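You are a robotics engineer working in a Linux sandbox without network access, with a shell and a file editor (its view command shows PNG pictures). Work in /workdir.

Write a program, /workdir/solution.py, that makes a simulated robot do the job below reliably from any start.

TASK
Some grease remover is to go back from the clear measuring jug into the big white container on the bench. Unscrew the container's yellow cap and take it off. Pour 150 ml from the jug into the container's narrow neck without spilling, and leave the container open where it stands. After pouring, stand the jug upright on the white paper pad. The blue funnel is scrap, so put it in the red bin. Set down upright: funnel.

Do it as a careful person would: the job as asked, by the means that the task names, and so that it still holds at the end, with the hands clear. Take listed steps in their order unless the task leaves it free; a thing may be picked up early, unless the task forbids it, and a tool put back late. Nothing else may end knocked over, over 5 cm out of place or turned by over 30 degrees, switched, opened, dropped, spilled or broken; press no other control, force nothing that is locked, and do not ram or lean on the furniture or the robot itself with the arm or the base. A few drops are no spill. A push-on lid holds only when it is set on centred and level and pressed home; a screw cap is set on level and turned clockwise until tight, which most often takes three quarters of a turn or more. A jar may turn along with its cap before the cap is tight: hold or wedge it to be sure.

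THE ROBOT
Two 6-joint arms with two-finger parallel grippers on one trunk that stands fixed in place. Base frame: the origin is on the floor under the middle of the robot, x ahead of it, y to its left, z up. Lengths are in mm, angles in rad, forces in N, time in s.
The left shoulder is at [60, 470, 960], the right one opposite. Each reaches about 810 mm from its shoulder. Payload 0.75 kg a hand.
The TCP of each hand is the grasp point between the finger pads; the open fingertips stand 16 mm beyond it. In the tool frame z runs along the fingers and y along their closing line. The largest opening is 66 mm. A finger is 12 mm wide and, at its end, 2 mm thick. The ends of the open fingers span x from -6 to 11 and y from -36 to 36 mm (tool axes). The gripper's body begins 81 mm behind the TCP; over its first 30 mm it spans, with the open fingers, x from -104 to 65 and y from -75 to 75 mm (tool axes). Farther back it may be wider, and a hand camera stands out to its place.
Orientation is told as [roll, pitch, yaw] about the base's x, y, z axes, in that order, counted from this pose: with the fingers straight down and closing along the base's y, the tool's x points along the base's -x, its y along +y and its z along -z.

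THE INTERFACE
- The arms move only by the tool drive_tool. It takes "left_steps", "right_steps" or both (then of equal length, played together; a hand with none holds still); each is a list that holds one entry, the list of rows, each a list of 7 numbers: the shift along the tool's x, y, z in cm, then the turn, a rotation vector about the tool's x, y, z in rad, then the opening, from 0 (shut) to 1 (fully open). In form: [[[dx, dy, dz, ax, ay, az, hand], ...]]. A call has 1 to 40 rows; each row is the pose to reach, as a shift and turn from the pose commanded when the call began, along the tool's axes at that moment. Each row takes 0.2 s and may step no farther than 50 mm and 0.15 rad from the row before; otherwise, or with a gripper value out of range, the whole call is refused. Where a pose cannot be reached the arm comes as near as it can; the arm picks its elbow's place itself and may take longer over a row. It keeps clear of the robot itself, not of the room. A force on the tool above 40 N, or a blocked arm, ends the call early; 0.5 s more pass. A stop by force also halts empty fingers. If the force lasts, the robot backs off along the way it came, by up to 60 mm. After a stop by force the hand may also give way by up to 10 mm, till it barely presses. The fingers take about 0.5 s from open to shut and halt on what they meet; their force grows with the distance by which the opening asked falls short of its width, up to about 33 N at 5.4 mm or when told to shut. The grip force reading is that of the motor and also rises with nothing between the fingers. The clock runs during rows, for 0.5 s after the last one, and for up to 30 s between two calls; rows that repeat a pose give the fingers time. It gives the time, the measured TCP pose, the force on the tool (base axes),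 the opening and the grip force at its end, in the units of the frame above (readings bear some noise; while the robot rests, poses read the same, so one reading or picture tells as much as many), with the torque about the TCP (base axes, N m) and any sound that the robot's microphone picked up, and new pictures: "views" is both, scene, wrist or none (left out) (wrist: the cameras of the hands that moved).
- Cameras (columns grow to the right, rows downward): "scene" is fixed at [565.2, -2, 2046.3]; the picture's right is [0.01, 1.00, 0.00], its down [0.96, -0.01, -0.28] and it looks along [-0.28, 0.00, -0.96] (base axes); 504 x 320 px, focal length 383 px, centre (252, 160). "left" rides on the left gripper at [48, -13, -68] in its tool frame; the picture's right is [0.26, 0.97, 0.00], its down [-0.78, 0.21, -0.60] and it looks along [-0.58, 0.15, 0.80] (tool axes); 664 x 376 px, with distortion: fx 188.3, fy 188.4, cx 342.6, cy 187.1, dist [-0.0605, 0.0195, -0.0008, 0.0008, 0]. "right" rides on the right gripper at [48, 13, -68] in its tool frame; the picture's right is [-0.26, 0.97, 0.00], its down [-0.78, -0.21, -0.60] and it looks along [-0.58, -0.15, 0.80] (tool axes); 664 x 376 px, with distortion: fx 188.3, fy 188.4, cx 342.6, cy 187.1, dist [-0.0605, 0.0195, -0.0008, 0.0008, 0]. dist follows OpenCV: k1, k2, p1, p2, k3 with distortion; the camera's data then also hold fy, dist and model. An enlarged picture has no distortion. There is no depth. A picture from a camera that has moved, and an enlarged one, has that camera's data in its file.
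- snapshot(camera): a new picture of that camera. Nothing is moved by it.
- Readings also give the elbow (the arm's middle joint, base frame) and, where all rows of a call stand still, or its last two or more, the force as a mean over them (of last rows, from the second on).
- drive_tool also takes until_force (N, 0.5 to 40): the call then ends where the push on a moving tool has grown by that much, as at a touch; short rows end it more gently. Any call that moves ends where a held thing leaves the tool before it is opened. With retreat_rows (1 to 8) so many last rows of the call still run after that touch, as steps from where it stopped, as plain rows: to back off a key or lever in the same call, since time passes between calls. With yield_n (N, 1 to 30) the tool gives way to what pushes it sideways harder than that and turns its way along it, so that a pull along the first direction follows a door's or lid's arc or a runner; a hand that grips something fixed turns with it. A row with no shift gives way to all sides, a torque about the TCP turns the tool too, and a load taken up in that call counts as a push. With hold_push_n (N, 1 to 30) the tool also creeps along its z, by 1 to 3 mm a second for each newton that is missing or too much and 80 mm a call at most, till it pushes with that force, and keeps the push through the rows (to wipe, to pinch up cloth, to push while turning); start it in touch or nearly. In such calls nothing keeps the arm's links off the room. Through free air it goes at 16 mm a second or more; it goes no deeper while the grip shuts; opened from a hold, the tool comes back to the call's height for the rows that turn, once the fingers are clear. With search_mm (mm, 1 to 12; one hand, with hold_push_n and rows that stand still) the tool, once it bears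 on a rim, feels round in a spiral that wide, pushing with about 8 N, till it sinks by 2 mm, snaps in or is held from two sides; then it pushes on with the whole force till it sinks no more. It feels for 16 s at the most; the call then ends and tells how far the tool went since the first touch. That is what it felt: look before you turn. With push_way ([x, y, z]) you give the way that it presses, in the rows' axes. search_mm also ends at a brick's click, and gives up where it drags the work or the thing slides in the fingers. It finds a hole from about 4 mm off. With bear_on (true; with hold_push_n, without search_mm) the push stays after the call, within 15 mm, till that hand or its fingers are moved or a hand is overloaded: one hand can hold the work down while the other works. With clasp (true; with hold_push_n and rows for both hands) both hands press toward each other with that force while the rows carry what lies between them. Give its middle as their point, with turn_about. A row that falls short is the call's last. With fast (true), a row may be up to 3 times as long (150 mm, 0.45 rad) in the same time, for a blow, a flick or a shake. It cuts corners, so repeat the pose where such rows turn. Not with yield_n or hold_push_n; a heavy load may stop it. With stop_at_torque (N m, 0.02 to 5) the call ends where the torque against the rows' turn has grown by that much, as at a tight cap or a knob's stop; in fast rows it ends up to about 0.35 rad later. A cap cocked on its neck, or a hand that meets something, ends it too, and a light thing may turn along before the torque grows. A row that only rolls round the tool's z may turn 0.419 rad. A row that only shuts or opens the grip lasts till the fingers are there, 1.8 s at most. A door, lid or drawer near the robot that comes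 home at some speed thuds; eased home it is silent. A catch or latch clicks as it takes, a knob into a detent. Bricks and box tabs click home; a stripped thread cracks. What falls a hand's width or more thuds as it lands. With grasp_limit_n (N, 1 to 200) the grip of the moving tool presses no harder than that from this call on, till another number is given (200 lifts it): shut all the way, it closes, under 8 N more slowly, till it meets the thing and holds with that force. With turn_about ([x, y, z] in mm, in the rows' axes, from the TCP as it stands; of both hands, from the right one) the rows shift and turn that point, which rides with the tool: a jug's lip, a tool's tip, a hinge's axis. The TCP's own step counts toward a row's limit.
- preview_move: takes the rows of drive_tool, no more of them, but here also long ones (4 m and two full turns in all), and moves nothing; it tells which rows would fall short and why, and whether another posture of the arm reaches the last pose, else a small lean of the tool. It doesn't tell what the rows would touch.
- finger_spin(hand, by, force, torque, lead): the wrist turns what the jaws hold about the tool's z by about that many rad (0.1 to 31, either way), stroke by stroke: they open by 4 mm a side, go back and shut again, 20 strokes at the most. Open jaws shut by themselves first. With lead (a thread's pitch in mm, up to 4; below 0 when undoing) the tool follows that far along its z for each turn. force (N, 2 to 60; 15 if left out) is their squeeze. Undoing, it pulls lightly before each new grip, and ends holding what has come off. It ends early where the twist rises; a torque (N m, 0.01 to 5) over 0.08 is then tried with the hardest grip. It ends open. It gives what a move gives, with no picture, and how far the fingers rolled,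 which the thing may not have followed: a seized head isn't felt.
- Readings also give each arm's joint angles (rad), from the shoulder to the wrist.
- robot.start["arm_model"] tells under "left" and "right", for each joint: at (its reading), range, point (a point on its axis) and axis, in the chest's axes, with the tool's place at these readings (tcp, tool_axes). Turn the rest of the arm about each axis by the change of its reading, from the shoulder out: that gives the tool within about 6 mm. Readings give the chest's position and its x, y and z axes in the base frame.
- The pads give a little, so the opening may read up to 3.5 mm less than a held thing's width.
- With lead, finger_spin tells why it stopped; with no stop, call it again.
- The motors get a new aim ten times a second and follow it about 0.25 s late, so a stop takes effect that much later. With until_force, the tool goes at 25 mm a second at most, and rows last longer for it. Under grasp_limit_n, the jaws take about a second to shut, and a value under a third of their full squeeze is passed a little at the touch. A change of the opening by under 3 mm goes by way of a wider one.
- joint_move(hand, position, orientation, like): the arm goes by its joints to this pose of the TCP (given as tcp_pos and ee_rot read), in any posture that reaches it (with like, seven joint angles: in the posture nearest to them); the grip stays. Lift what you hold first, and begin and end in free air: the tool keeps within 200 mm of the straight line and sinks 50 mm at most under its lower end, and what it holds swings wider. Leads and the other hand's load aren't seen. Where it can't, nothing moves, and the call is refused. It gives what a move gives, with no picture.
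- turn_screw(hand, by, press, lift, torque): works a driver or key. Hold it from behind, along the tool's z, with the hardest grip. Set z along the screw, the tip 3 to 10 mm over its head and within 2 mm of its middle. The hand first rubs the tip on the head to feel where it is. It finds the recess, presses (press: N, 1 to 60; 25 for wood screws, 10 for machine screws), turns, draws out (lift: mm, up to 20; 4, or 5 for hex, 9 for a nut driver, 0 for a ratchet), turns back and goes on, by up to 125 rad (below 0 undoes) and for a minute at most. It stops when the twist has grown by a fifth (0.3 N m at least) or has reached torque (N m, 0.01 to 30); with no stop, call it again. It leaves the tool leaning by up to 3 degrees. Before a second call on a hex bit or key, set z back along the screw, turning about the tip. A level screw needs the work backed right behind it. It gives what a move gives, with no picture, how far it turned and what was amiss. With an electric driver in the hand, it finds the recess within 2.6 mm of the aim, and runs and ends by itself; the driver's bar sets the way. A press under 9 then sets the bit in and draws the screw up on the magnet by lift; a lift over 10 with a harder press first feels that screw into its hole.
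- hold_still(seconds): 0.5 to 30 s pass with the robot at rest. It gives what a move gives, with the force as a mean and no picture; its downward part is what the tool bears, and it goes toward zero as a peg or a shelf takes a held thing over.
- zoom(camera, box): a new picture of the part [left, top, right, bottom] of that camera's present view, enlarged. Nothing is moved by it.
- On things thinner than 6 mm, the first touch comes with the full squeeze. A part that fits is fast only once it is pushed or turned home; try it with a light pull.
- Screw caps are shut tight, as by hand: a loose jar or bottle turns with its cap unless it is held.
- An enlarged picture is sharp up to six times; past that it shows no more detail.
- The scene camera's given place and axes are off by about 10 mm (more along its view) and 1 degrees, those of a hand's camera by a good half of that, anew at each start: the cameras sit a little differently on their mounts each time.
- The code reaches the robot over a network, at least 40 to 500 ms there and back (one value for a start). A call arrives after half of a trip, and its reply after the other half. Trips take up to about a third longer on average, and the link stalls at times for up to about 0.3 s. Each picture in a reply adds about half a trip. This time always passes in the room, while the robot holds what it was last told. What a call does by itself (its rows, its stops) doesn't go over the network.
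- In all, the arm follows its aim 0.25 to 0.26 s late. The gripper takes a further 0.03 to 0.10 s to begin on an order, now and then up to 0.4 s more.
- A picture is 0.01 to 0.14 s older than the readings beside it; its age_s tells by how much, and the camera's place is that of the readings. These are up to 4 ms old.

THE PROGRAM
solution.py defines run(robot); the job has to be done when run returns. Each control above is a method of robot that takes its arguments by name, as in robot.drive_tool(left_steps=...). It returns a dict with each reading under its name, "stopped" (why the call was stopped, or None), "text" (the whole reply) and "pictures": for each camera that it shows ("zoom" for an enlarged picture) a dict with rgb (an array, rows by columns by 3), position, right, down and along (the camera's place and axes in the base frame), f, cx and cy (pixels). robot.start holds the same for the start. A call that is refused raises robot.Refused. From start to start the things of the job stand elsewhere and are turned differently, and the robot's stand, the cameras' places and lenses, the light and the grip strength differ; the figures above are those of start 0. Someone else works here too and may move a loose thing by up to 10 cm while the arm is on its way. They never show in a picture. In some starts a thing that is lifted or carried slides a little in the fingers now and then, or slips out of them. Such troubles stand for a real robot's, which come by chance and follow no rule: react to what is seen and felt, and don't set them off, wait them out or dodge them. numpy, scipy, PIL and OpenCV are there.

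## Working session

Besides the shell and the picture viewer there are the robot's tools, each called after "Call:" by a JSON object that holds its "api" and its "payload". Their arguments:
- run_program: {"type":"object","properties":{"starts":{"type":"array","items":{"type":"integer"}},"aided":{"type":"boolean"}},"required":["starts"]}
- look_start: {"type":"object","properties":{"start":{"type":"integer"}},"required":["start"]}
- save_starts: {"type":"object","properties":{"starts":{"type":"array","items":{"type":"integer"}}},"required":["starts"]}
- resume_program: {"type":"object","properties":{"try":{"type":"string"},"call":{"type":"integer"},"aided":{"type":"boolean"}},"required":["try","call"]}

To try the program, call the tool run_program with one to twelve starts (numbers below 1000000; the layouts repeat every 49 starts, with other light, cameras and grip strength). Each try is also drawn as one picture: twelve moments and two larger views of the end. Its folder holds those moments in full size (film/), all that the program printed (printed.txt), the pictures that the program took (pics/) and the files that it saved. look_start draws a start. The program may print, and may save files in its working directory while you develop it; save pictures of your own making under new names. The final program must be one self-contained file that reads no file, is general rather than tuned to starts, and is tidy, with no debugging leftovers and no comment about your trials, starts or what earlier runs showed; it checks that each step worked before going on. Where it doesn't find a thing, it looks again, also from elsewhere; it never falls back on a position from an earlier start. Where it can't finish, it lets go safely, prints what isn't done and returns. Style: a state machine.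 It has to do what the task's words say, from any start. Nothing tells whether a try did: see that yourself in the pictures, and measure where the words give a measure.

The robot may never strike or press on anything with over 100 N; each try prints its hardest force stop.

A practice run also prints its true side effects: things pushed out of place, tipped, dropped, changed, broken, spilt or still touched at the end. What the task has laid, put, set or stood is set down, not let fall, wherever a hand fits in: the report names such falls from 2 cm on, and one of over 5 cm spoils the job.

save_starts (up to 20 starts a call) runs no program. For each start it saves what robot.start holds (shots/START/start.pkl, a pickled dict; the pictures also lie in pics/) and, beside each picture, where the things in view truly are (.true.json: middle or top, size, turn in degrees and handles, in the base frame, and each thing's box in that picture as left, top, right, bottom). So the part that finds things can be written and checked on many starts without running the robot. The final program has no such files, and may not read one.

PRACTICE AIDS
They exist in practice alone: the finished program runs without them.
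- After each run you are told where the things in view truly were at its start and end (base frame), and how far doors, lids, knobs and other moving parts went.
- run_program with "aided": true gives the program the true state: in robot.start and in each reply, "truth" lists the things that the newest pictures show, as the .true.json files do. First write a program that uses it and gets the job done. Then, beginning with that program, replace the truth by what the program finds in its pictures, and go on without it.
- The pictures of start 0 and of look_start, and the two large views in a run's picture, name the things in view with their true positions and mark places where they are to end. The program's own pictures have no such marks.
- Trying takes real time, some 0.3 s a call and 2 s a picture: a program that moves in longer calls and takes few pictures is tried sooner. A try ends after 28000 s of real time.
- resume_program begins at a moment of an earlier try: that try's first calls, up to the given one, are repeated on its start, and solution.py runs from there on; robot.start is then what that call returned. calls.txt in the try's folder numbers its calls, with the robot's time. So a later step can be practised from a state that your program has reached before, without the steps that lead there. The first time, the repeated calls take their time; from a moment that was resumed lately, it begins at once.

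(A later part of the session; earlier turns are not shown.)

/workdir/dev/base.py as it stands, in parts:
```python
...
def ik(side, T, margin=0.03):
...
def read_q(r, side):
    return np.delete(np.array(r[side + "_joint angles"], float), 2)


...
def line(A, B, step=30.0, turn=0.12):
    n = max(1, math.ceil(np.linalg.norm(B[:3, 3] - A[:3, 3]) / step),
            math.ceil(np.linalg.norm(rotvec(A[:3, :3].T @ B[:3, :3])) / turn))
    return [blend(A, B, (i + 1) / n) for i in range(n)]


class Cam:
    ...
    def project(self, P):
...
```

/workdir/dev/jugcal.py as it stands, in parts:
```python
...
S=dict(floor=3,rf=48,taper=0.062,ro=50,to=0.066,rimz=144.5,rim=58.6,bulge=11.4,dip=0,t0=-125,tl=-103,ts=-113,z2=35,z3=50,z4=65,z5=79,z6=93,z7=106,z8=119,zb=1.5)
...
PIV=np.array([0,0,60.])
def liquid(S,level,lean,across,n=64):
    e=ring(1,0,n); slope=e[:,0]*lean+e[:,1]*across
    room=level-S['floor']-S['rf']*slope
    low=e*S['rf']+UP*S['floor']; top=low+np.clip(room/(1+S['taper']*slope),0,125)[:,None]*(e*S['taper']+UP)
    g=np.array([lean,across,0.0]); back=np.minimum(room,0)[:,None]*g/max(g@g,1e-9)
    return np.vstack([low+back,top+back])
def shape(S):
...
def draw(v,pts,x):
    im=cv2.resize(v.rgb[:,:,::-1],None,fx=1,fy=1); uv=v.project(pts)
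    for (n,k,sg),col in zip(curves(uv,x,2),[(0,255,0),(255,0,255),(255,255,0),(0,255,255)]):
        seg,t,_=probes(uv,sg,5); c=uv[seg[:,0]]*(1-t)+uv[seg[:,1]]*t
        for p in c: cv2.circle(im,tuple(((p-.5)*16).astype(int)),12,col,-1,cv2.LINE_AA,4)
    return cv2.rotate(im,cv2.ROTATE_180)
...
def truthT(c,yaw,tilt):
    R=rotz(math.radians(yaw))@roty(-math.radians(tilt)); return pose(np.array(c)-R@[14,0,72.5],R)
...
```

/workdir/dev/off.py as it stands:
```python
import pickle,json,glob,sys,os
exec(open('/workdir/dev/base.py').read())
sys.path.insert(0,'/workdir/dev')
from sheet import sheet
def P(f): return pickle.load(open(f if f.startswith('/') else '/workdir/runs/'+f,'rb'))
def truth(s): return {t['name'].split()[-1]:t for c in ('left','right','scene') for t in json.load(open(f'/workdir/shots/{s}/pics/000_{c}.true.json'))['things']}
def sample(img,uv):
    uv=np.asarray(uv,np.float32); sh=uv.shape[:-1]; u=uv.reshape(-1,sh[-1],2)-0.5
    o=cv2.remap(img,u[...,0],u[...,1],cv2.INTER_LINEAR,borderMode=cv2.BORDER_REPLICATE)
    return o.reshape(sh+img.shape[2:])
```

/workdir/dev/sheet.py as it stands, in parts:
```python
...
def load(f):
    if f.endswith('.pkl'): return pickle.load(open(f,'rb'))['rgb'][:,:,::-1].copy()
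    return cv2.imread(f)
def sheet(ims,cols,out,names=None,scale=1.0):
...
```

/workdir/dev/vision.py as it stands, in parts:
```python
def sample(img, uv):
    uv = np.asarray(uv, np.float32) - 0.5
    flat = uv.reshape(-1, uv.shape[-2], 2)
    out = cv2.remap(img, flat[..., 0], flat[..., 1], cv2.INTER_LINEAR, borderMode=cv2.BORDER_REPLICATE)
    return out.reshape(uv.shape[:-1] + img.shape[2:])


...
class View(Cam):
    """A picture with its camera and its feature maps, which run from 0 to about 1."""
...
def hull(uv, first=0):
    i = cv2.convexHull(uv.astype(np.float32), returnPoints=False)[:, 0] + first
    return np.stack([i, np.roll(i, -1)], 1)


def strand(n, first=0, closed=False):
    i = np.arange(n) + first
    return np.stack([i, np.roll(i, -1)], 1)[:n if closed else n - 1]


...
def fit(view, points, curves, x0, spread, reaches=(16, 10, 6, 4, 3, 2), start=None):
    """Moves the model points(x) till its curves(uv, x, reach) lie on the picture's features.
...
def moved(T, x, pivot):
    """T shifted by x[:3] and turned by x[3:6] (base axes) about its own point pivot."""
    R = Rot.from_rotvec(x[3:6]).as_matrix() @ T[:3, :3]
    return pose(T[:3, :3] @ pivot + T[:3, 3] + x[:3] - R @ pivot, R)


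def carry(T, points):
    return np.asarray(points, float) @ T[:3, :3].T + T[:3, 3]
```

```bash
cd /workdir; cat dev/jugcal2.py; cat dev/S.json; echo; cat dev/xv.py; cat dev/vis0.py; cat dev/e9.py; cat dev/e8.py
```

```text
__name__='x'; exec(open('/workdir/dev/jugcal.py').read())
from scipy.optimize import least_squares
def curves(uv,x,reach):
    h=hull(uv[220:],220)
    out=[('liquid','brown' if reach>4 else 'edge',h)]
    if reach<=10:
        out+=[('rim','glint',strand(96,0,True)),('ticks','tick',np.vstack([strand(4,192+4*k) for k in range(7)]))]
    if reach<=4:
        h=hull(uv[96:192],96); out.append(('wall','edge',h[(h<144).any(1)]))
        out.append(('top','edge',strand(64,284,True)))
    return out
X=pickle.load(open('X.pkl','rb'))
if S['t0']==-125: S.update(t0=-111,tl=-89,ts=-99,z2=33,z3=48,z4=62.5,z5=76.5,z6=90,z7=103,z8=116)
for n in ('120_25','70_15','70_30'): X['013_start2/v'+n]=X['013_start2/v95_30'].copy()
V={f:View(P(f+'.pkl'),G) for f,*_ in D}; TT={f:truthT(*a) for f,*a in D}
keys=[k for k in S if k not in ('rim','rimz','t0','tl','ts','zb')]
def pts(S,f,x): return carry(moved(TT[f],x,PIV),np.vstack([shape(S),liquid(S,*x[6:9])]))
for it in range(5):
    obs=[]
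    for f,c,yaw,tilt in D:
        v=V[f]; x0=np.array([0,0,0,0,0,0,38,math.tan(math.radians(tilt)),0]); best=None
        for k in range(12 if it<2 else 1):
            st=X[f].copy()
            if k: st[:3]+=np.random.randn(3)*6
            x,q=fit(v,lambda x:pts(S,f,x),curves,x0,[20,20,20,.1,.1,.1,10,.1,.06],reaches=(16,10,10,6,6,4,3,2) if k else (6,4,3,2),start=st)
            if best is None or sum(q.values())>sum(best[1].values()): best=(x,q)
        X[f],q=best
        if it==4: print(f,X[f][:3].round(1),np.degrees(X[f][3:6]).round(1),X[f][6:].round(2),{k:round(a,2) for k,a in q.items()})
        uv=v.project(pts(S,f,X[f]))
        for name,kind,sg in curves(uv,x,2):
            seg,t,n=probes(uv,sg); c=uv[seg[:,0]]*(1-t)+uv[seg[:,1]]*t; sh,cl=feel(v,kind,c,n,4 if it<3 else 2.5)
            obs.append((f,seg,t,n,(c*n).sum(1)+sh,cl*v.inside(c)))
    def res(p):
        S2=dict(S); S2.update(zip(keys,p)); r=[(p[:len(keys)]-p0[:len(keys)])/np.array([0.02 if k in('taper','to') else 3 for k in keys])]; U={}
        for i,(f,*_) in enumerate(D):
            x=p[len(keys)+9*i:][:9]; U[f]=V[f].project(pts(S2,f,x)); r.append((x-X[f])/[5,5,5,.05,.05,.05,5,.05,.05])
        for f,seg,t,n,g,w in obs: r.append(w*(((U[f][seg[:,0]]*(1-t)+U[f][seg[:,1]]*t)*n).sum(1)-g))
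        return np.concatenate(r)
    p0=np.concatenate([[S[k] for k in keys]]+[X[f] for f,*_ in D])
    p=least_squares(res,p0,loss='cauchy',f_scale=0.7,max_nfev=8,x_scale='jac').x
    S.update(zip(keys,map(float,p)))
    for i,(f,*_) in enumerate(D): X[f]=p[len(keys)+9*i:][:9]
print({k:round(v,3) for k,v in S.items()}); json.dump(S,open('S.json','w')); pickle.dump(X,open('X.pkl','wb'))
def vol(S,level,lean=0,across=0):
    z=np.arange(S['floor']+.05,135,.1); r=S['rf']+S['taper']*(z-S['floor']); g=math.hypot(lean,across)+1e-6
    d=np.clip((z-level)/g/r,-1,1); return (r*r*(np.arccos(d)-d*np.sqrt(1-d*d))).sum()*.1/1000
print([round(vol(S,S['z%d'%k])) for k in range(2,9)]); print([round(vol(S,*X[f][6:])) for f,*_ in D])
ims=[draw(V[f],pts(S,f,X[f]),X[f])[:,60:600] for f,*_ in D]
sheet([ims[0],ims[2],ims[7]],3,'/workdir/pics/sheet.png')
{"floor": 4.050255336800693, "rf": 47.90564089555308, "taper": 0.059835929343315095, "ro": 50.1381238895972, "to": 0.06439835341177617, "rimz": 144.5, "rim": 58.6, "bulge": 16.106064311936183, "dip": 2.944893023827979, "t0": -111, "tl": -89, "ts": -99, "z2": 34.70097717234669, "z3": 49.799045352573614, "z4": 64.48774975233032, "z5": 78.47839901680973, "z6": 92.20143832670419, "z7": 105.37965815199222, "z8": 118.2061388137453, "zb": 1.5}

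def see_cap(x, side, guess, tag=None):
    gains = grey_gains(x.robot.start["pictures"][side]["rgb"]) if side in (x.robot.start.get("pictures") or {}) else grey_gains(x.snap(side)["rgb"])
    c = Cam(x.zoom(side, guess, 60, tag)); S = tint(c.rgb, gains, "yellow")
    b = max(blobs(S > 0.6), key=len)
    m = lambda p: placed(CAP, p)
    d = unit(c.rays(b.mean(0)))
    p = c.p + d * np.linalg.norm(guess - c.p)
    for _ in range(3):
        a = cv2.contourArea(cv2.convexHull(c.project(CAP + p).astype(np.float32)))
        p = c.p + (p - c.p) * math.sqrt(a / len(b))
    r, q = fit_outline(c, S, m, [*p, 0, 0], [20, 20, 20, 0.07, 0.07])
    print("cap seen", r[:3].round(1), np.degrees(r[3:]).round(1), round(q, 2))
    return r[:3]
def tr(x, tag=""):
    x.snap("scene")
    print(tag, [(k.split()[-1], t["centre"], t.get("yaw"), t.get("tilt")) for k, t in x.truth.items() if k.split()[-1] in ("container", "lid", "jug")])
def settle(x, s, T, n=3, tol=1.2, **kw):
    for _ in range(n):
        e = T[:3, 3] - x.meas(s)[:3, 3]
        if np.linalg.norm(e) < tol: break
        C = x.cmd[s]
        x.go(s, pose(C[:3, 3] + e, C[:3, :3]), **kw)
def see_liquid(x, side, base, tag=None):
    gains = grey_gains(x.snap(side, tag and tag + "f")["rgb"])
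    c = Cam(x.zoom(side, base + [0, 0, 30], 90, tag)); S = tint(c.rgb, gains, "brown")
    r, q = fit_outline(c, S, lambda p: placed(liquid(p[5]), p), [*base, 0, 0, 45], [20, 20, 10, 0.05, 0.05, 10], reaches=(40, 25, 16, 10, 6, 3, 2))
    print("liquid seen", r[:3].round(1), np.degrees(r[3:5]).round(1), r[5].round(1), round(q, 2))
    return r
LIP = np.array([-70.0, 0, 145])
def jug_pose(lip, psi, th):
    R = rotz(psi + math.pi) @ roty(-th)
    return pose(np.array(lip, float) - R @ LIP, R)
def trj(x, tag=""):
    x.zoom("scene", x.meas("right")[:3, 3], 250)
    print(tag, [(k.split()[-1], t["centre"], t.get("yaw"), t.get("tilt")) for k, t in x.truth.items() if k.split()[-1] in ("container", "jug")])

def sample(img, uv):
    uv = np.asarray(uv, np.float32) - 0.5
    flat = uv.reshape(-1, uv.shape[-2], 2)
    out = cv2.remap(img, flat[..., 0], flat[..., 1], cv2.INTER_LINEAR, borderMode=cv2.BORDER_REPLICATE)
    return out.reshape(uv.shape[:-1] + img.shape[2:])


def grey_gains(rgb):
    px = rgb.reshape(-1, 3).astype(np.float32)
    px = px[(px.min(1) > 60) & (px.max(1) < 240) & (np.ptp(px, axis=1) < 0.25 * px.max(1))]
    return np.median(px[:, 1:2] / px, axis=0).astype(np.float32)


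def tint(rgb, gains, name):
    r, g, b = cv2.split(cv2.GaussianBlur(rgb.astype(np.float32), (0, 0), 0.6) * gains)
    total = (r + g + b) / 3 + 25
    if name == "yellow":
        return np.clip((np.minimum(r, g) - b) / total / 0.45, 0, 1)
    if name == "brown":
        return np.clip((np.minimum(r, g) - b) / total / 0.15, -0.3, 1)
    if name == "blue":
        return np.clip((b - r) / total / 0.5, 0, 1)
    if name == "red":
        return np.clip((r - np.maximum(g, b)) / total / 0.5, 0, 1)


def ring(r, z, n=48):
    a = np.arange(n) * 2 * math.pi / n
    return np.stack([r * np.cos(a), r * np.sin(a), np.full(n, float(z))], 1)


def hull_segments(uv):
    i = cv2.convexHull(uv.astype(np.float32), returnPoints=False)[:, 0]
    return np.stack([i, np.roll(i, -1)], 1)


def probes(uv, segments, spacing):
    d = uv[segments[:, 1]] - uv[segments[:, 0]]
    size = np.linalg.norm(d, axis=1) + 1e-9
    end = np.cumsum(size)
    s = np.arange(spacing / 2, end[-1], max(spacing, end[-1] / 300))
    k = np.searchsorted(end, s)
    t = 1 - (end[k] - s) / size[k]
    return segments[k], t[:, None], np.stack([d[k, 1], -d[k, 0]], 1) / size[k, None]


def fit_outline(cam, score, model, x0, spread, reaches=(16, 10, 6, 3, 2), segments=hull_segments, floor=0.15):
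    x0, spread = np.array(x0, float), np.array(spread, float)
    x = x0.copy()
    H, W = score.shape
    for reach in reaches:
        uv = cam.project(model(x))
        seg, t, n = probes(uv, segments(uv), 3.0)
        at = lambda p: (lambda q: q[seg[:, 0]] * (1 - t) + q[seg[:, 1]] * t)(cam.project(model(p)))
        c = at(x)
        blur = max(1.0, reach / 5)
        o = np.arange(-reach - 3 * blur, reach + 3 * blur + 0.01, 0.5)
        side = np.stack([-n[:, 1], n[:, 0]], 1)
        prof = sum(sample(score, (c + k * side)[:, None] + o[None, :, None] * n[:, None]) for k in (-1, 0, 1)) / 3
        k = np.arange(-int(6 * blur), int(6 * blur) + 1) * 0.5
        kern = -k * np.exp(-k ** 2 / 2 / blur ** 2)
        resp = cv2.filter2D(prof, -1, (kern / kern[kern > 0].sum())[None].astype(np.float32), borderType=cv2.BORDER_REPLICATE)
        j = np.clip((resp * np.exp(-(o / reach) ** 2 / 2) * (np.abs(o) <= reach)).argmax(1), 1, len(o) - 2)
        a, b, e = (resp[np.arange(len(j)), j + k] for k in (-1, 0, 1))
        goal = (c * n).sum(1) + o[j] + 0.5 * np.clip((e - a) / (2 * np.maximum(2 * b - a - e, 1e-6)), -1, 1)
        inside = (c[:, 0] > 2) & (c[:, 0] < W - 2) & (c[:, 1] > 2) & (c[:, 1] < H - 2)
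        trust = np.clip(b / floor - 0.5, 0, 1) * inside
        for _ in range(4):
            now = (at(x) * n).sum(1)
            J = np.stack([((at(x + 1e-3 * s) * n).sum(1) - now) / 1e-3 for s in np.diag(spread)], 1)
            err = goal - now
            w = trust / (1 + (err / max(0.6, reach / 4)) ** 2) * min(1.0, 60 / len(err)) / max(0.5, reach / 6) ** 2
            x += spread * np.linalg.solve(J.T @ (J * w[:, None]) + np.eye(len(x)), J.T @ (w * err) - (x - x0) / spread)
    good = trust * (np.abs(goal - (at(x) * n).sum(1)) < 1.5)
    return x, good.sum() / len(good)


def blobs(mask, least=12):
    n, labels, stats, centres = cv2.connectedComponentsWithStats(mask.astype(np.uint8))
    return [np.argwhere(labels == i)[:, ::-1] + 0.5 for i in range(1, n) if stats[i, 4] >= least]


def placed(points, x):
    return points @ Rot.from_rotvec([x[3], x[4], 0]).as_matrix().T + x[:3]


CAP = np.vstack([ring(24, -11), ring(24, 9), ring(22.5, 11)])
FLOOR, R_FLOOR, TAPER = 3.0, 50.0, 0.053


def liquid(level, lean=0.0, across=0.0, n=64):
    """Corners of the liquid in the jug's frame (x toward the handle): surface z = level - lean * x - across * y."""
    e = ring(1, 0, n)
    slope = e[:, 0] * lean + e[:, 1] * across
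    h = (level - FLOOR - R_FLOOR * slope) / (1 + TAPER * slope)
    low = e * R_FLOOR + UP * FLOOR
    top = low + np.maximum(h, 0)[:, None] * (e * TAPER + UP)
    g = np.array([lean, across, 0.0])
    back = np.minimum(level - FLOOR - R_FLOOR * slope, 0)[:, None] * g / max(g @ g, 1e-9)
    return np.vstack([low + back, top + back])

def run(robot):
    x = X(robot); s = "right"; h = "left"
    x.hand[s] = 0.0
    x.snap("scene"); x.snap("left")
    neck = np.array([307, 48, 1083.0]); psi = math.radians(160)
    tg = neck - 65 * heading(psi) + [0, 0, 45]
    x.zoom("scene", tg, 130, "s")
    for az, el, d in ((70, 0, 270), (70, 15, 270), (70, 30, 260), (95, 30, 260), (95, 42, 260), (95, 15, 270), (120, 25, 260)):
        e = math.radians(el)
        T = look_pose(h, tg + d * (math.cos(e) * heading(math.radians(az)) + math.sin(e) * UP), tg, off=-0.12)
        if not ik(h, T): print("no", az, el); continue
        x.jgo(h, T); x.zoom(h, tg, 95, "v%d_%d" % (az, el))

def run(robot):
    x = X(robot); s = "right"; h = "left"
    x.hand[s] = 0.55
    x.snap("scene"); x.snap("right"); x.snap("left")
    R = tool_rot(0.0, math.radians(30)); T = pose([322, -314, 884], R)
    x.go(s, T, step=10); settle(x, s, T); x.show(s); x.snap(s, "in")
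    x.grip(s, 0.0); x.show(s); trj(x, "gripped"); x.snap(s, "gripped")
    x.go(s, pose(x.cmd[s][:3, 3] + [0, 0, 60], x.cmd[s][:3, :3]), step=8); x.show(s); trj(x, "lifted"); x.snap(s, "lifted")
    c, yaw = x.obj("jug"); J = pose(c - rotz(yaw) @ [14, 0, 72.5], rotz(yaw)); G = np.linalg.inv(J) @ x.meas(s)
    print("G", G.round(3).tolist())
    neck = np.array([307, 48, 1083.0]); psi = math.radians(155)
    eye = neck + 260 * heading(math.radians(70)) - 50 * heading(psi) + [0, 0, 50]
    x.jgo(h, look_pose(h, eye, neck - 70 * heading(psi) + [0, 0, 20], off=0.1)); x.show(h)
    x.go(s, pose(x.cmd[s][:3, 3] + [20, 0, 230], x.cmd[s][:3, :3]), step=20)
    x.go(s, jug_pose(neck + [40, -100, 160], psi, 0) @ G, step=20, turn=0.08); x.show(s); trj(x, "up")
    x.zoom(h, neck - 70 * heading(psi) + [0, 0, 60], 130, "l_up")
    for th, up in ((25, 90), (45, 50), (52, 35)):
        T = jug_pose(neck - 10 * heading(psi) + [0, 0, up], psi, math.radians(th)) @ G
        x.go(s, T, step=10, turn=0.04); settle(x, s, T); x.show(s); trj(x, th); print("   want", (T @ np.linalg.inv(G) @ [14, 0, 72.5, 1]).round(1))
        x.zoom(h, neck - 60 * heading(psi) + [0, 0, 20], 100, "l_%d" % th)
    x.snap(h, "l_full"); x.snap(s, "r_full"); x.zoom("scene", neck - 60 * heading(psi), 120, "s_52")
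```

View /workdir/start0/pics/000_scene.png

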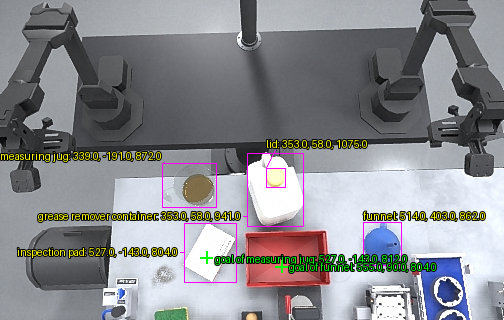

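```bash
cd /workdir/dev; cat jugcal.py; cat sheet.py; ls ../runs/012_start2 ../runs/013_start2; cat ../runs/012_start2/printed.txt | cut -c1-300
```

```text
exec(open('/workdir/dev/off.py').read()); exec(open('/workdir/dev/vision.py').read())
S=dict(floor=3,rf=48,taper=0.062,ro=50,to=0.066,rimz=144.5,rim=58.6,bulge=11.4,dip=0,t0=-125,tl=-103,ts=-113,z2=35,z3=50,z4=65,z5=79,z6=93,z7=106,z8=119,zb=1.5)
if os.path.exists('/workdir/dev/S.json'): S.update(json.load(open('/workdir/dev/S.json')))
PIV=np.array([0,0,60.])
def liquid(S,level,lean,across,n=64):
    e=ring(1,0,n); slope=e[:,0]*lean+e[:,1]*across
    room=level-S['floor']-S['rf']*slope
    low=e*S['rf']+UP*S['floor']; top=low+np.clip(room/(1+S['taper']*slope),0,125)[:,None]*(e*S['taper']+UP)
    g=np.array([lean,across,0.0]); back=np.minimum(room,0)[:,None]*g/max(g@g,1e-9)
    return np.vstack([low+back,top+back])
def shape(S):
    a=np.linspace(-np.pi,np.pi,96,endpoint=False); b=np.exp(-(a/math.radians(17.5))**2); r=S['rim']+S['bulge']*b
    rim=np.stack([-r*np.cos(a),r*np.sin(a),S['rimz']-S['dip']*b],1)
    body=np.vstack([ring(S['ro']+S['to']*S['zb'],S['zb']),ring(S['ro']+S['to']*110,110)])
    tk=[]
    for k in range(2,9):
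        a=np.radians(np.linspace(S['t0'],S['ts'] if k%2 else S['tl'],4)); r=S['ro']+S['to']*S['z%d'%k]
        tk.append(np.stack([r*np.cos(a),r*np.sin(a),a*0+S['z%d'%k]],1))
    return np.vstack([rim,body,*tk])
def curves(uv,x,reach):
    out=[('liquid','brown',hull(uv[220:],220))]
    if reach<=10:
        out+=[('rim','glint',strand(96,0,True)),('ticks','tick',np.vstack([strand(4,192+4*k) for k in range(7)]))]
    if reach<=4:
        h=hull(uv[96:192],96); out.append(('wall','edge',h[(h<144).any(1)]))
    return out
def draw(v,pts,x):
    im=cv2.resize(v.rgb[:,:,::-1],None,fx=1,fy=1); uv=v.project(pts)
    for (n,k,sg),col in zip(curves(uv,x,2),[(0,255,0),(255,0,255),(255,255,0),(0,255,255)]):
        seg,t,_=probes(uv,sg,5); c=uv[seg[:,0]]*(1-t)+uv[seg[:,1]]*t
        for p in c: cv2.circle(im,tuple(((p-.5)*16).astype(int)),12,col,-1,cv2.LINE_AA,4)
    return cv2.rotate(im,cv2.ROTATE_180)
G=grey_gains(P('012_start2/l_full.pkl')['rgb'])
def truthT(c,yaw,tilt):
    R=rotz(math.radians(yaw))@roty(-math.radians(tilt)); return pose(np.array(c)-R@[14,0,72.5],R)
D=[('012_start2/l_up',[414,-95,1170],-23,11),('012_start2/l_25',[405,-3,1144],-22,35),('012_start2/l_45',[406,-9,1141],-21,53)]+[('013_start2/v'+n,[406,-9,1145],-21,53) for n in ('120_25','70_15','70_30','95_15','95_30','95_42')]
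if __name__=='__main__':
  ims=[];X={}
  old=pickle.load(open('/workdir/dev/X.pkl','rb')) if os.path.exists('/workdir/dev/X.pkl') else {}
  for f,c,yaw,tilt in D:
    v=View(P(f+'.pkl'),G); T=truthT(c,yaw,tilt); sh=shape(S)
    pts=lambda x: carry(moved(T,x,PIV),np.vstack([sh,liquid(S,*x[6:9])]))
    x0=np.array([0,0,0,0,0,0,48,math.tan(math.radians(tilt)),0]); best=None
    for k in range(40):
        st=x0.copy(); st[:3]=np.random.randn(3)*12; st[3:6]=np.random.randn(3)*0.04
        if k==0 and f in old: st=old[f]
        x,q=fit(v,pts,curves,x0,[20,20,20,.1,.1,.1,10,.1,.06],reaches=(30,16,10,10,6,6,4,3,2) if k%2 else (10,10,6,6,4,3,2),start=st)
        if best is None or sum(q.values())>sum(best[1].values()): best=(x,q)
    x,q=best; X[f]=x; print(f,x[:3].round(1),np.degrees(x[3:6]).round(1),x[6:].round(2),{k:round(a,2) for k,a in q.items()})
    ims.append(draw(v,pts(x),x)[:,60:600])
  pickle.dump(X,open('/workdir/dev/X.pkl','wb'))
  sheet(ims[1:3]+ims[3:4]+ims[6:],3,'/workdir/pics/sheet.png')
import sys,pickle,cv2,numpy as np,glob,os
def load(f):
    if f.endswith('.pkl'): return pickle.load(open(f,'rb'))['rgb'][:,:,::-1].copy()
    return cv2.imread(f)
def sheet(ims,cols,out,names=None,scale=1.0):
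    H=max(i.shape[0] for i in ims); W=max(i.shape[1] for i in ims)
    rows=(len(ims)+cols-1)//cols
    S=np.zeros((rows*H,cols*W,3),np.uint8)
    for k,i in enumerate(ims):
        i=np.ascontiguousarray(i)
        if names: cv2.putText(i,names[k],(4,14),0,0.5,(0,255,255),1)
        S[k//cols*H:k//cols*H+i.shape[0],k%cols*W:k%cols*W+i.shape[1]]=i
    if scale!=1: S=cv2.resize(S,None,fx=scale,fy=scale,interpolation=cv2.INTER_AREA if scale<1 else cv2.INTER_CUBIC)
    cv2.imwrite(out,S)
if __name__=='__main__':
    cols=int(sys.argv[1]); scale=float(sys.argv[2]); fs=sys.argv[3:]
    sheet([load(f) for f in fs],cols,'/workdir/pics/sheet.png',[os.path.basename(f) for f in fs],scale)
../runs/012_start2:
calls.txt
film
film.png
gripped.pkl
in.pkl
l_25.pkl
l_45.pkl
l_52.pkl
l_full.pkl
l_up.pkl
lifted.pkl
pics
printed.txt
r_full.pkl
s_52.pkl
solution.py

../runs/013_start2:
calls.txt
film
film.png
pics
printed.txt
s.pkl
solution.py
v120_25.pkl
v70_0.pkl
v70_15.pkl
v70_30.pkl
v95_15.pkl
v95_30.pkl
v95_42.pkl
 right t=131.0 pos [ 322.5 -313.5  884.8] err [-3.8 -1.4  3.8] roterr [ 0.5 -0.1 -0. ] F [-9.0, -8.8, 6.1] Tq [-0.01, -0.25, -0.09] w 36.6 0.1 q [ 1.05  0.    2.73 -1.83  0.89  2.7 ]
 right t=132.7 pos [ 323.6 -312.5  884.9] err [-2.7 -0.4  3.9] roterr [ 1.1 -0.2 -0.3] F [-4.6, -6.3, 5.8] Tq [0.09, 0.09, 0.09] w 8.9 32.7 q [ 1.05  0.01  2.73 -1.84  0.89  2.7 ]
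gripped [('container', [307.0, 48.0, 941.0], 94.0, 0), ('jug', [327.0, -242.0, 873.0], -94.0, 0)]
 right t=135.2 pos [ 322.1 -316.7  932.7] err [-4.2 -4.6 -8.3] roterr [-2.   1.   0.4] F [-0.6, 1.3, -17.3] Tq [-0.5, -0.23, -0.12] w 8.9 32.7 q [ 1.04 -0.24  2.68 -1.56  0.84  2.25]
lifted [('container', [307.0, 48.0, 941.0], 94.0, 0), ('jug', [322.0, -247.0, 904.0], -92.0, 10)]
G [[0.05, -0.999, -0.018, 83.654], [-0.514, -0.041, 0.857, 2.532], [-0.856, -0.034, -0.515, 101.2], [0.0, 0.0, 0.0, 1.0]]
 left t=137.2 pos [ 429.3  197.2 1170.2] err [-3.8  3.3  4.7] roterr [ 0.  -0.6  0.7] F [-14.7, 1.9, -5.1] Tq [0.18, -0.14, 0.31] w 66.0 0.0 q [ 0.2   0.24  1.41  1.35  1.61 -1.67]
 right t=143.8 pos [ 485.5 -119.9 1192.4] err [-1.8 -5.3 -6.8] roterr [-1.2 -0.6  0.3] F [-17.5, -8.0, -14.7] Tq [-0.2, -0.57, -0.22] w 8.9 33.0 q [ 0.5   0.18  1.22  0.68  0.96 -0.87]
up [('container', [307.0, 48.0, 941.0], 94.0, 0), ('jug', [414.0, -95.0, 1170.0], -23.0, 11)]
 right t=149.2 pos [ 460.2  -19.1 1199.1] err [-0.4 -0.7 -5.4] roterr [-1.4  0.   0.4] F [2.3, 2.0, 0.8] Tq [-0.46, -0.05, 0.04] w 8.9 33.5 q [ 0.82  0.26  1.09  0.1   0.73 -0.67]
25 [('container', [307.0, 48.0, 941.0], 94.0, 0), ('jug', [405.0, -3.0, 1144.0], -22.0, 35)]
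   want [ 4.1280e+02 -1.3000e+00  1.1428e+03  1.0000e+00]
 right t=154.2 pos [ 443.7  -13.  1213.3] err [  3.5   8.3 -29.5] roterr [-3.   1.9 -0. ] F [5.8, 9.3, -4.0] Tq [-0.35, 0.06, -0.15] w 8.9 32.8 q [ 0.93  0.22  1.14 -0.28  0.68 -0.62]
45 [('container', [307.0, 48.0, 941.0], 94.0, 0), ('jug', [406.0, -9.0, 1141.0], -17.0, 53)]
   want [ 4.1640e+02 -3.0000e+00  1.1411e+03  1.0000e+00]
 right t=158.2 pos [ 432.6   -7.5 1213. ] err [  1.6   5.8 -26.2] roterr [-2.6  1.5  0.1] F [-3.6, -4.3, -14.0] Tq [0.07, -0.25, 0.04] w 8.6 32.7 q [ 0.98  0.2   1.22 -0.47  0.61 -0.55]
52 [('container', [307.0, 48.0, 941.0], 94.0, 0), ('jug', [402.0, -7.0, 1138.0], -16.0, 59)]
   want [ 4.1470e+02 -2.2000e+00  1.1396e+03  1.0000e+00]
```

```bash
cd /workdir/dev; python3 -c "
exec(open('off.py').read())
ims=[P('013_start2/'+n+'.pkl')['rgb'] for n in ('v70_15','v95_30','v95_15','v120_25')]
sheet(ims,2,'/workdir/pics/sheet.png')
"
```

```text
(no output)
```

View /workdir/pics/sheet.png

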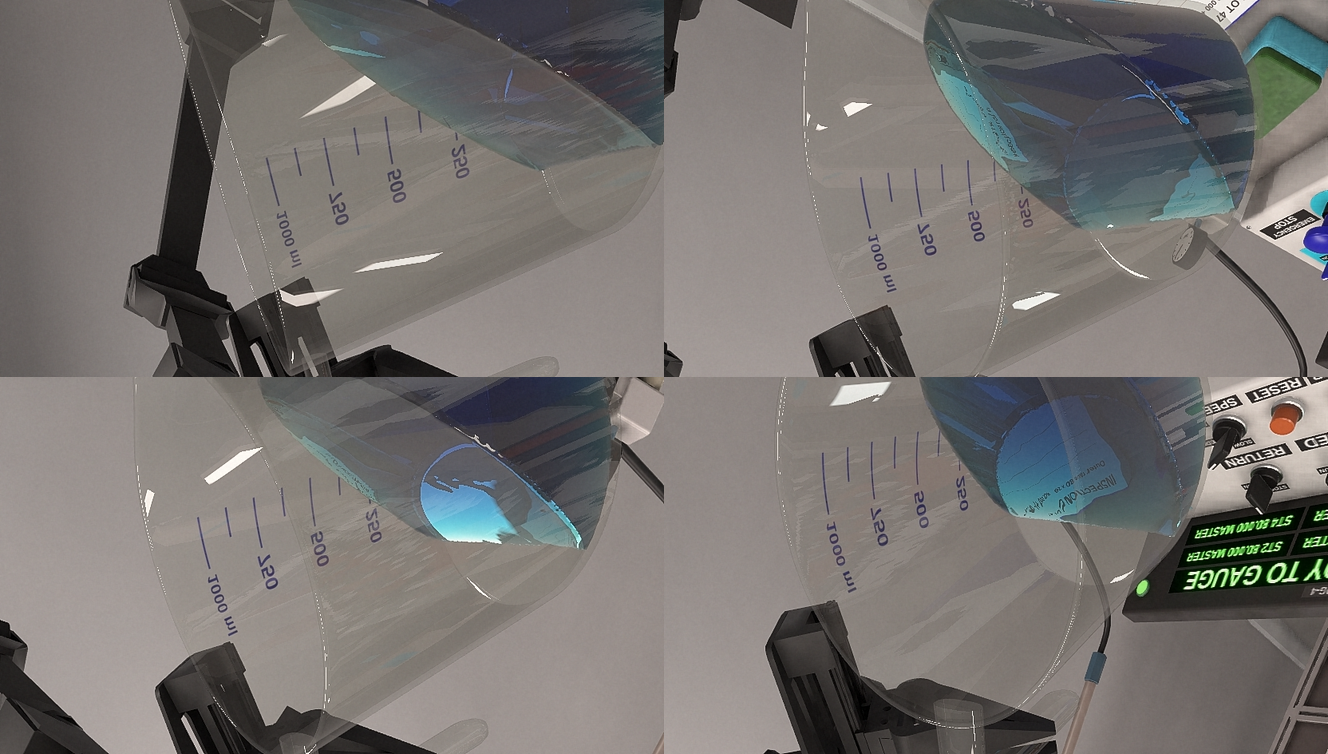

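```bash
cd /workdir/dev; cat > jc3.py <<'E'
__name__='x'; exec(open('/workdir/dev/jugcal.py').read())
S.update(bulge=11.4,dip=0.5)
X=pickle.load(open('X.pkl','rb'))
def curves(uv,x,reach):
    out=[('liquid','brown' if reach>4 else 'edge',hull(uv[220:],220)),('rim','glint',strand(96,0,True))]
    if reach<=4:
        h=hull(uv[96:192],96); out.append(('wall','edge',h[(h<144).any(1)]))
    return out
ims=[];un=[]
for f,c,yaw,tilt in D:
    v=View(P(f+'.pkl'),G); T=truthT(c,yaw,tilt); sh=shape(S)
    pts=lambda x: carry(moved(T,x,PIV),np.vstack([sh,liquid(S,*x[6:9])]))
    x0=np.array([0,0,0,0,0,0,38,math.tan(math.radians(tilt)),0]); best=None
    for k in range(30):
        st=X[f].copy()
        if k: st[:3]+=np.random.randn(3)*6
        x,q=fit(v,pts,curves,x0,[20,20,20,.1,.1,.1,10,.1,.06],reaches=(16,10,10,6,6,4,3,2),start=st)
        if best is None or sum(q.values())+q['rim']>sum(best[1].values())+best[1]['rim']: best=(x,q)
    x,q=best; X[f]=x; print(f,x[:3].round(1),np.degrees(x[3:6]).round(1),x[6:].round(2),{k:round(a,2) for k,a in q.items()})
    z,a=np.meshgrid(np.arange(150,-5,-1/3),np.radians(np.arange(-140,-60,1/3)),indexing='ij'); r=S['ro']+S['to']*z
    uv=v.project(carry(moved(T,x,PIV),np.stack([r*np.cos(a),r*np.sin(a),z],-1)))
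    u=sample(v.rgb,uv)[:,:,::-1].copy()
    for k in range(2,9): cv2.line(u,(0,int((150-S['z%d'%k])*3)),(60,int((150-S['z%d'%k])*3)),(0,255,0))
    un.append(u); ims.append(draw(v,pts(x),x))
pickle.dump(X,open('X3.pkl','wb'))
sheet(un,5,'/workdir/pics/sheet.png')
sheet([ims[i] for i in (0,1,2,7)],2,'/workdir/pics/sheet2.png')
E
time python3 jc3.py
```

```text
012_start2/l_up [-11.9   1.    3.8] [-0.1 -1.8 -3.2] [4.312e+01 2.000e-01 1.000e-02] {'liquid': 0.52, 'rim': 0.61, 'wall': 0.36}
012_start2/l_25 [-7.1  0.1  1.5] [-2.1 -1.8 -4.2] [ 4.141e+01  7.000e-01 -1.000e-02] {'liquid': 0.55, 'rim': 0.52, 'wall': 0.81}
012_start2/l_45 [-7.3  2.1  2.6] [-3.4 -2.  -4.1] [35.15  1.32  0.  ] {'liquid': 0.5, 'rim': 0.47, 'wall': 0.6}
013_start2/v120_25 [  3.2   1.2 -16.6] [ 2.7 -0.9 -6.8] [34.51  1.32  0.  ] {'liquid': 0.17, 'rim': 0.46, 'wall': 0.37}
013_start2/v70_15 [ -4.8 -10.5  -2.4] [-0.4 -3.9  3.3] [ 4.508e+01  1.350e+00 -1.000e-02] {'liquid': 0.05, 'rim': 0.63, 'wall': 0.06}
013_start2/v70_30 [-22.  -54.2 -23.7] [ 8.1  0.1 -8.6] [ 3.222e+01  1.320e+00 -1.000e-02] {'liquid': 0.06, 'rim': 0.42, 'wall': 0.01}
013_start2/v95_15 [-3.  -5.6  0.2] [-3.9 -1.2 -5. ] [34.8   1.34 -0.07] {'liquid': 0.3, 'rim': 0.54, 'wall': 0.42}
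013_start2/v95_30 [-0.8 -1.8 -0.1] [-2.9 -1.6 -5.5] [35.26  1.36 -0.11] {'liquid': 0.3, 'rim': 0.57, 'wall': 0.46}
013_start2/v95_42 [  0.3   3.3 -12.4] [ 1.6 -1.5 -8.1] [ 3.529e+01  1.330e+00 -1.000e-02] {'liquid': 0.26, 'rim': 0.5, 'wall': 0.41}
real	0m7.554s
user	0m7.554s
sys	0m0.132s
```

View /workdir/pics/sheet.png

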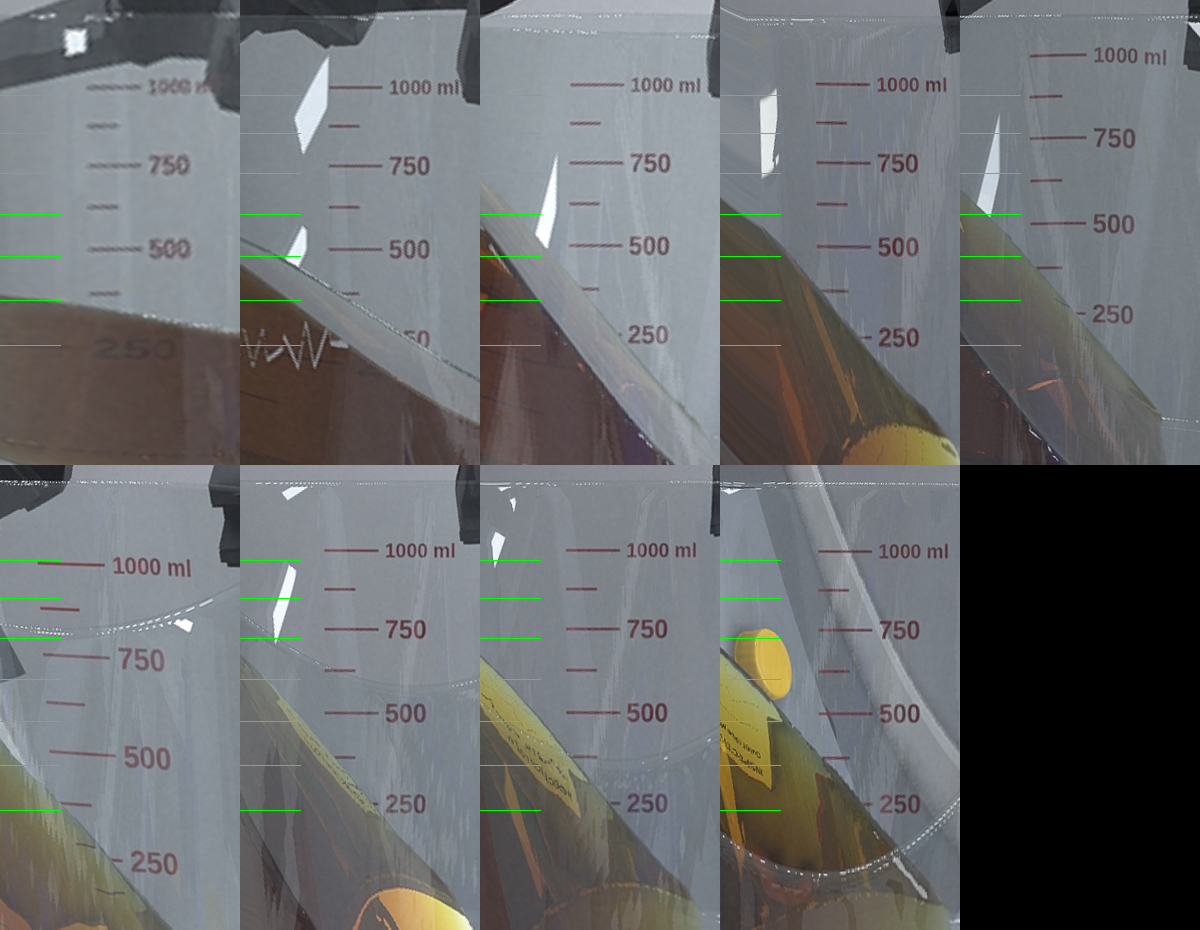

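View /workdir/pics/sheet2.png

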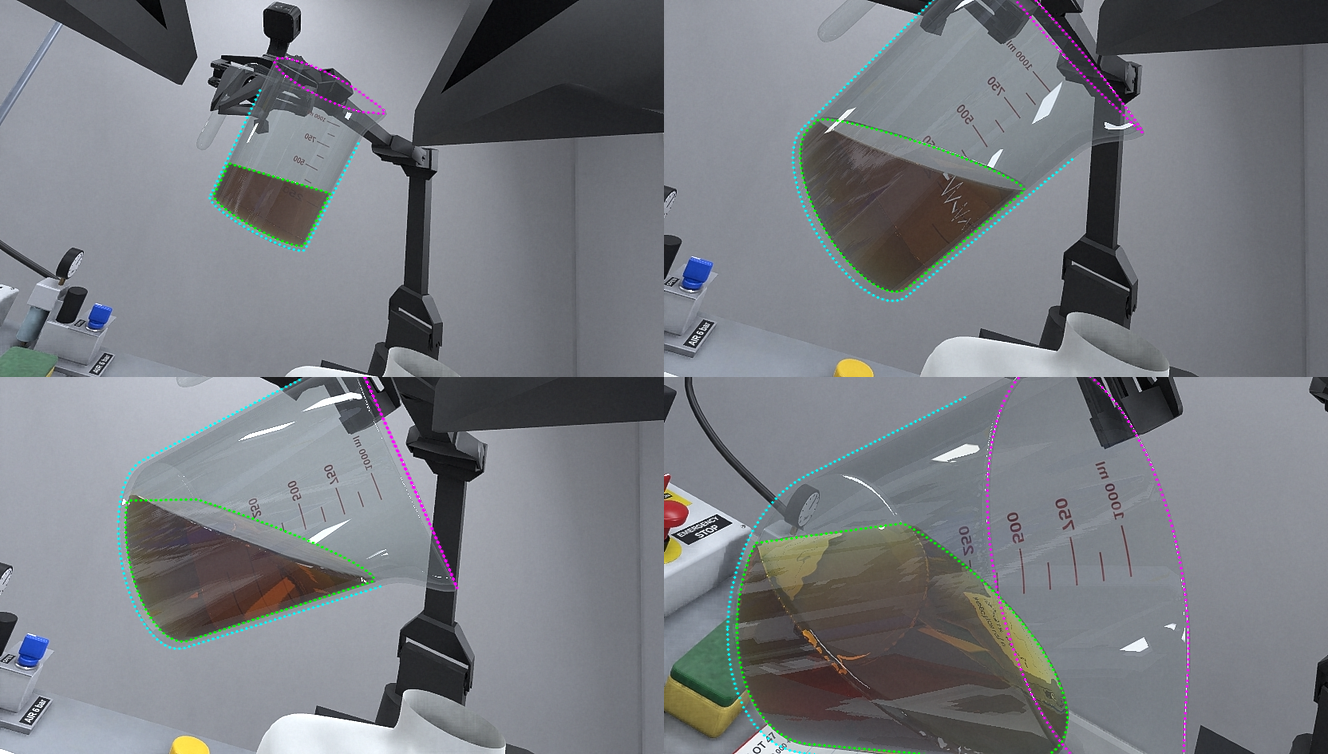

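```bash
cd /workdir/dev; python3 - <<'E'
import json,pickle
S=json.load(open('S.json')); S.update(bulge=11.4,dip=0.5,t0=-110,tl=-93.5,ts=-101,z2=37.6,z3=53,z4=67.7,z5=81.7,z6=95.2,z7=108.5,z8=121.3,floor=5)
json.dump(S,open('S.json','w')); X=pickle.load(open('X3.pkl','rb')); pickle.dump(X,open('X.pkl','wb'))
s=open('jugcal2.py').read()
s=s.replace("for n in ('120_25','70_15','70_30')","for n in ('70_15','70_30')").replace("range(12 if it<2 else 1)","range(25 if it<2 else 1)").replace("('rim','rimz','t0','tl','ts','zb')","('rim','rimz','t0','tl','ts','zb','bulge','dip')").replace("[ims[0],ims[2],ims[7]],3","[ims[2],ims[4],ims[8]],3")
open('jugcal2.py','w').write(s)
E
time python3 jugcal2.py
```

```text
012_start2/l_up [-11.7   1.3   3.6] [-0.4 -1.8 -2.5] [4.336e+01 2.000e-01 1.000e-02] {'liquid': 0.34, 'rim': 0.56, 'ticks': 0.18, 'top': 0.65, 'wall': 0.39}
012_start2/l_25 [-7.  -0.   1.4] [-3.7 -0.9 -1.5] [ 4.072e+01  7.000e-01 -3.000e-02] {'liquid': 0.53, 'rim': 0.49, 'ticks': 0.59, 'top': 0.36, 'wall': 0.77}
012_start2/l_45 [-7.4 -1.   1.8] [-3.5 -1.5 -6.4] [37.95  1.29 -0.04] {'liquid': 0.42, 'rim': 0.54, 'ticks': 0.77, 'top': 0.32, 'wall': 0.85}
013_start2/v120_25 [  2.9   1.3 -16.6] [ 2.4 -0.7 -6.6] [ 3.462e+01  1.310e+00 -1.000e-02] {'liquid': 0.25, 'rim': 0.41, 'ticks': 0.53, 'top': 0.23, 'wall': 0.32}
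013_start2/v70_15 [-4.  -0.5 -3.7] [-2.  -2.6 -6.9] [ 3.455e+01  1.340e+00 -1.000e-02] {'liquid': 0.21, 'rim': 0.58, 'ticks': 0.72, 'top': 0.3, 'wall': 0.32}
013_start2/v70_30 [ -5.6  -1.7 -15.1] [ 2.7 -1.8 -3.4] [ 3.084e+01  1.300e+00 -1.000e-02] {'liquid': 0.11, 'rim': 0.18, 'ticks': 0.55, 'top': 0.11, 'wall': 0.0}
013_start2/v95_15 [-3.1 -5.7  0.1] [-2.4 -1.9 -6.3] [35.86  1.34 -0.05] {'liquid': 0.27, 'rim': 0.52, 'ticks': 0.8, 'top': 0.27, 'wall': 0.38}
013_start2/v95_30 [-1.  -1.8 -0.2] [-1.6 -2.2 -6.6] [35.5   1.35 -0.07] {'liquid': 0.33, 'rim': 0.46, 'ticks': 0.82, 'top': 0.35, 'wall': 0.44}
013_start2/v95_42 [  0.3   3.1 -12.7] [ 0.6 -1.1 -7.3] [35.64  1.32 -0.05] {'liquid': 0.25, 'rim': 0.47, 'ticks': 0.65, 'top': 0.22, 'wall': 0.42}
{'floor': 4.54, 'rf': 48.29, 'taper': 0.057, 'ro': 50.138, 'to': 0.067, 'rimz': 144.5, 'rim': 58.6, 'bulge': 11.4, 'dip': 0.5, 't0': -110, 'tl': -93.5, 'ts': -101, 'z2': 37.754, 'z3': 52.526, 'z4': 67.249, 'z5': 81.328, 'z6': 95.067, 'z7': 108.367, 'z8': 121.321, 'zb': 1.5}
[253, 372, 494, 615, 736, 858, 979]
[300, 284, 288, 267, 269, 244, 277, 276, 275]
real	0m30.977s
user	0m37.666s
sys	0m0.232s
```

View /workdir/pics/sheet.png

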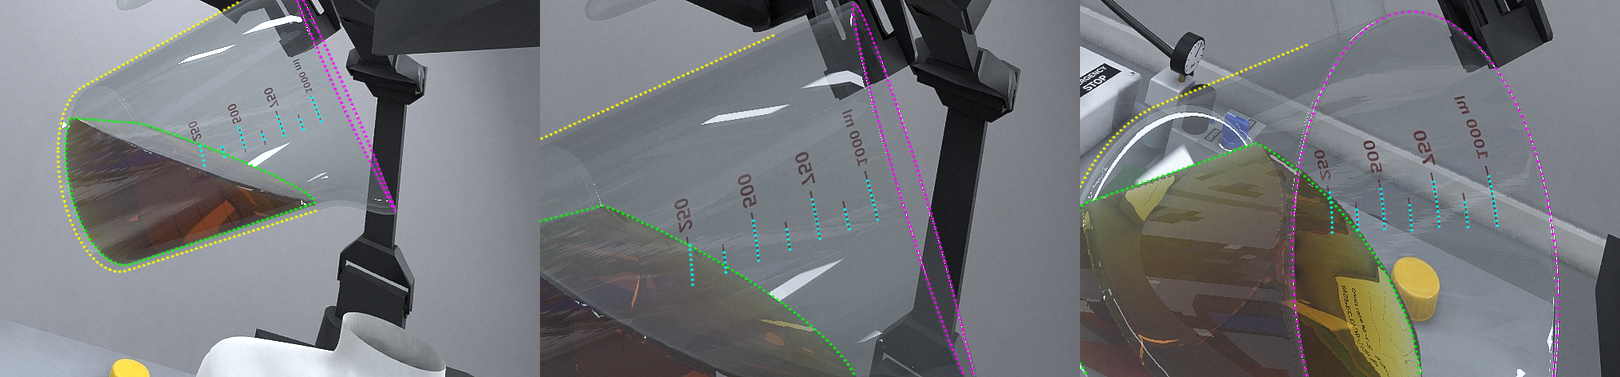

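```bash
cd /workdir/dev; sed -n 118,132p ../runs/012_start2/calls.txt | cut -c1-200; python3 -c "
exec(open('off.py').read())
np.set_printoptions(suppress=True,precision=5)
for n in ('l_25','l_45','l_52'):
  d=P('012_start2/'+n+'.pkl'); print(n,d['reading']['clock'],[ (s,(min(ik(s,d['cmd'][s]),key=lambda q:abs(q-read_q(d['reading'],s)).sum())).tolist()) for s in ('left','right')], np.degrees(min(ik('right',d['cmd']['right']),key=lambda q:abs(q-read_q(d['reading'],'right')).sum())-read_q(d['reading'],'right')).round(2))
"; python3 sheet.py 3 1 ../runs/012_start2/s_52.pkl ../runs/012_start2/r_full.pkl ../runs/004_start0/l_z0.pkl
```

```text
118 148.4 s drive_tool
119 149.2 s drive_tool
120 149.2 s zoom
121 149.3 s zoom
122 151.8 s drive_tool
123 152.5 s drive_tool
124 153.4 s drive_tool
125 154.2 s drive_tool
126 154.3 s zoom
127 154.4 s zoom
128 155.8 s drive_tool
129 156.6 s drive_tool
130 157.4 s drive_tool
131 158.2 s drive_tool
132 158.2 s zoom
l_25 149.2 [('left', [0.20426717650186288, 0.26438548058508776, 1.3938572386831019, 1.3515636748010236, 1.6192340308616013, -1.6709628446579898]), ('right', [0.821299597971025, 0.2625618373875516, 1.0899788706919917, 0.10996027079025587, 0.7172594370396017, -0.6625070748683931])] [-0.04 -0.14 -0.06  0.4  -0.9   0.66]
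l_45 154.2 [('left', [0.20426717650186288, 0.26438548058508776, 1.3938572386831019, 1.3515636748010236, 1.6192340308616013, -1.6709628446579898]), ('right', [0.9238322955657617, 0.18779468151874285, 1.1321328495385359, -0.27186411440968594, 0.6612304565424812, -0.6234889190887952])] [-0.35 -2.13 -0.51  0.52 -1.02 -0.2 ]
l_52 158.2 [('left', [0.20426717650186288, 0.26438548058508776, 1.3938572386831019, 1.3515636748010236, 1.6192340308616013, -1.6709628446579898]), ('right', [0.9748878122185376, 0.1748920758762031, 1.193721961738024, -0.46430520922098406, 0.6030627831337779, -0.5443636717659396])] [-0.24 -1.38 -1.39  0.1  -0.23  0.21]
```

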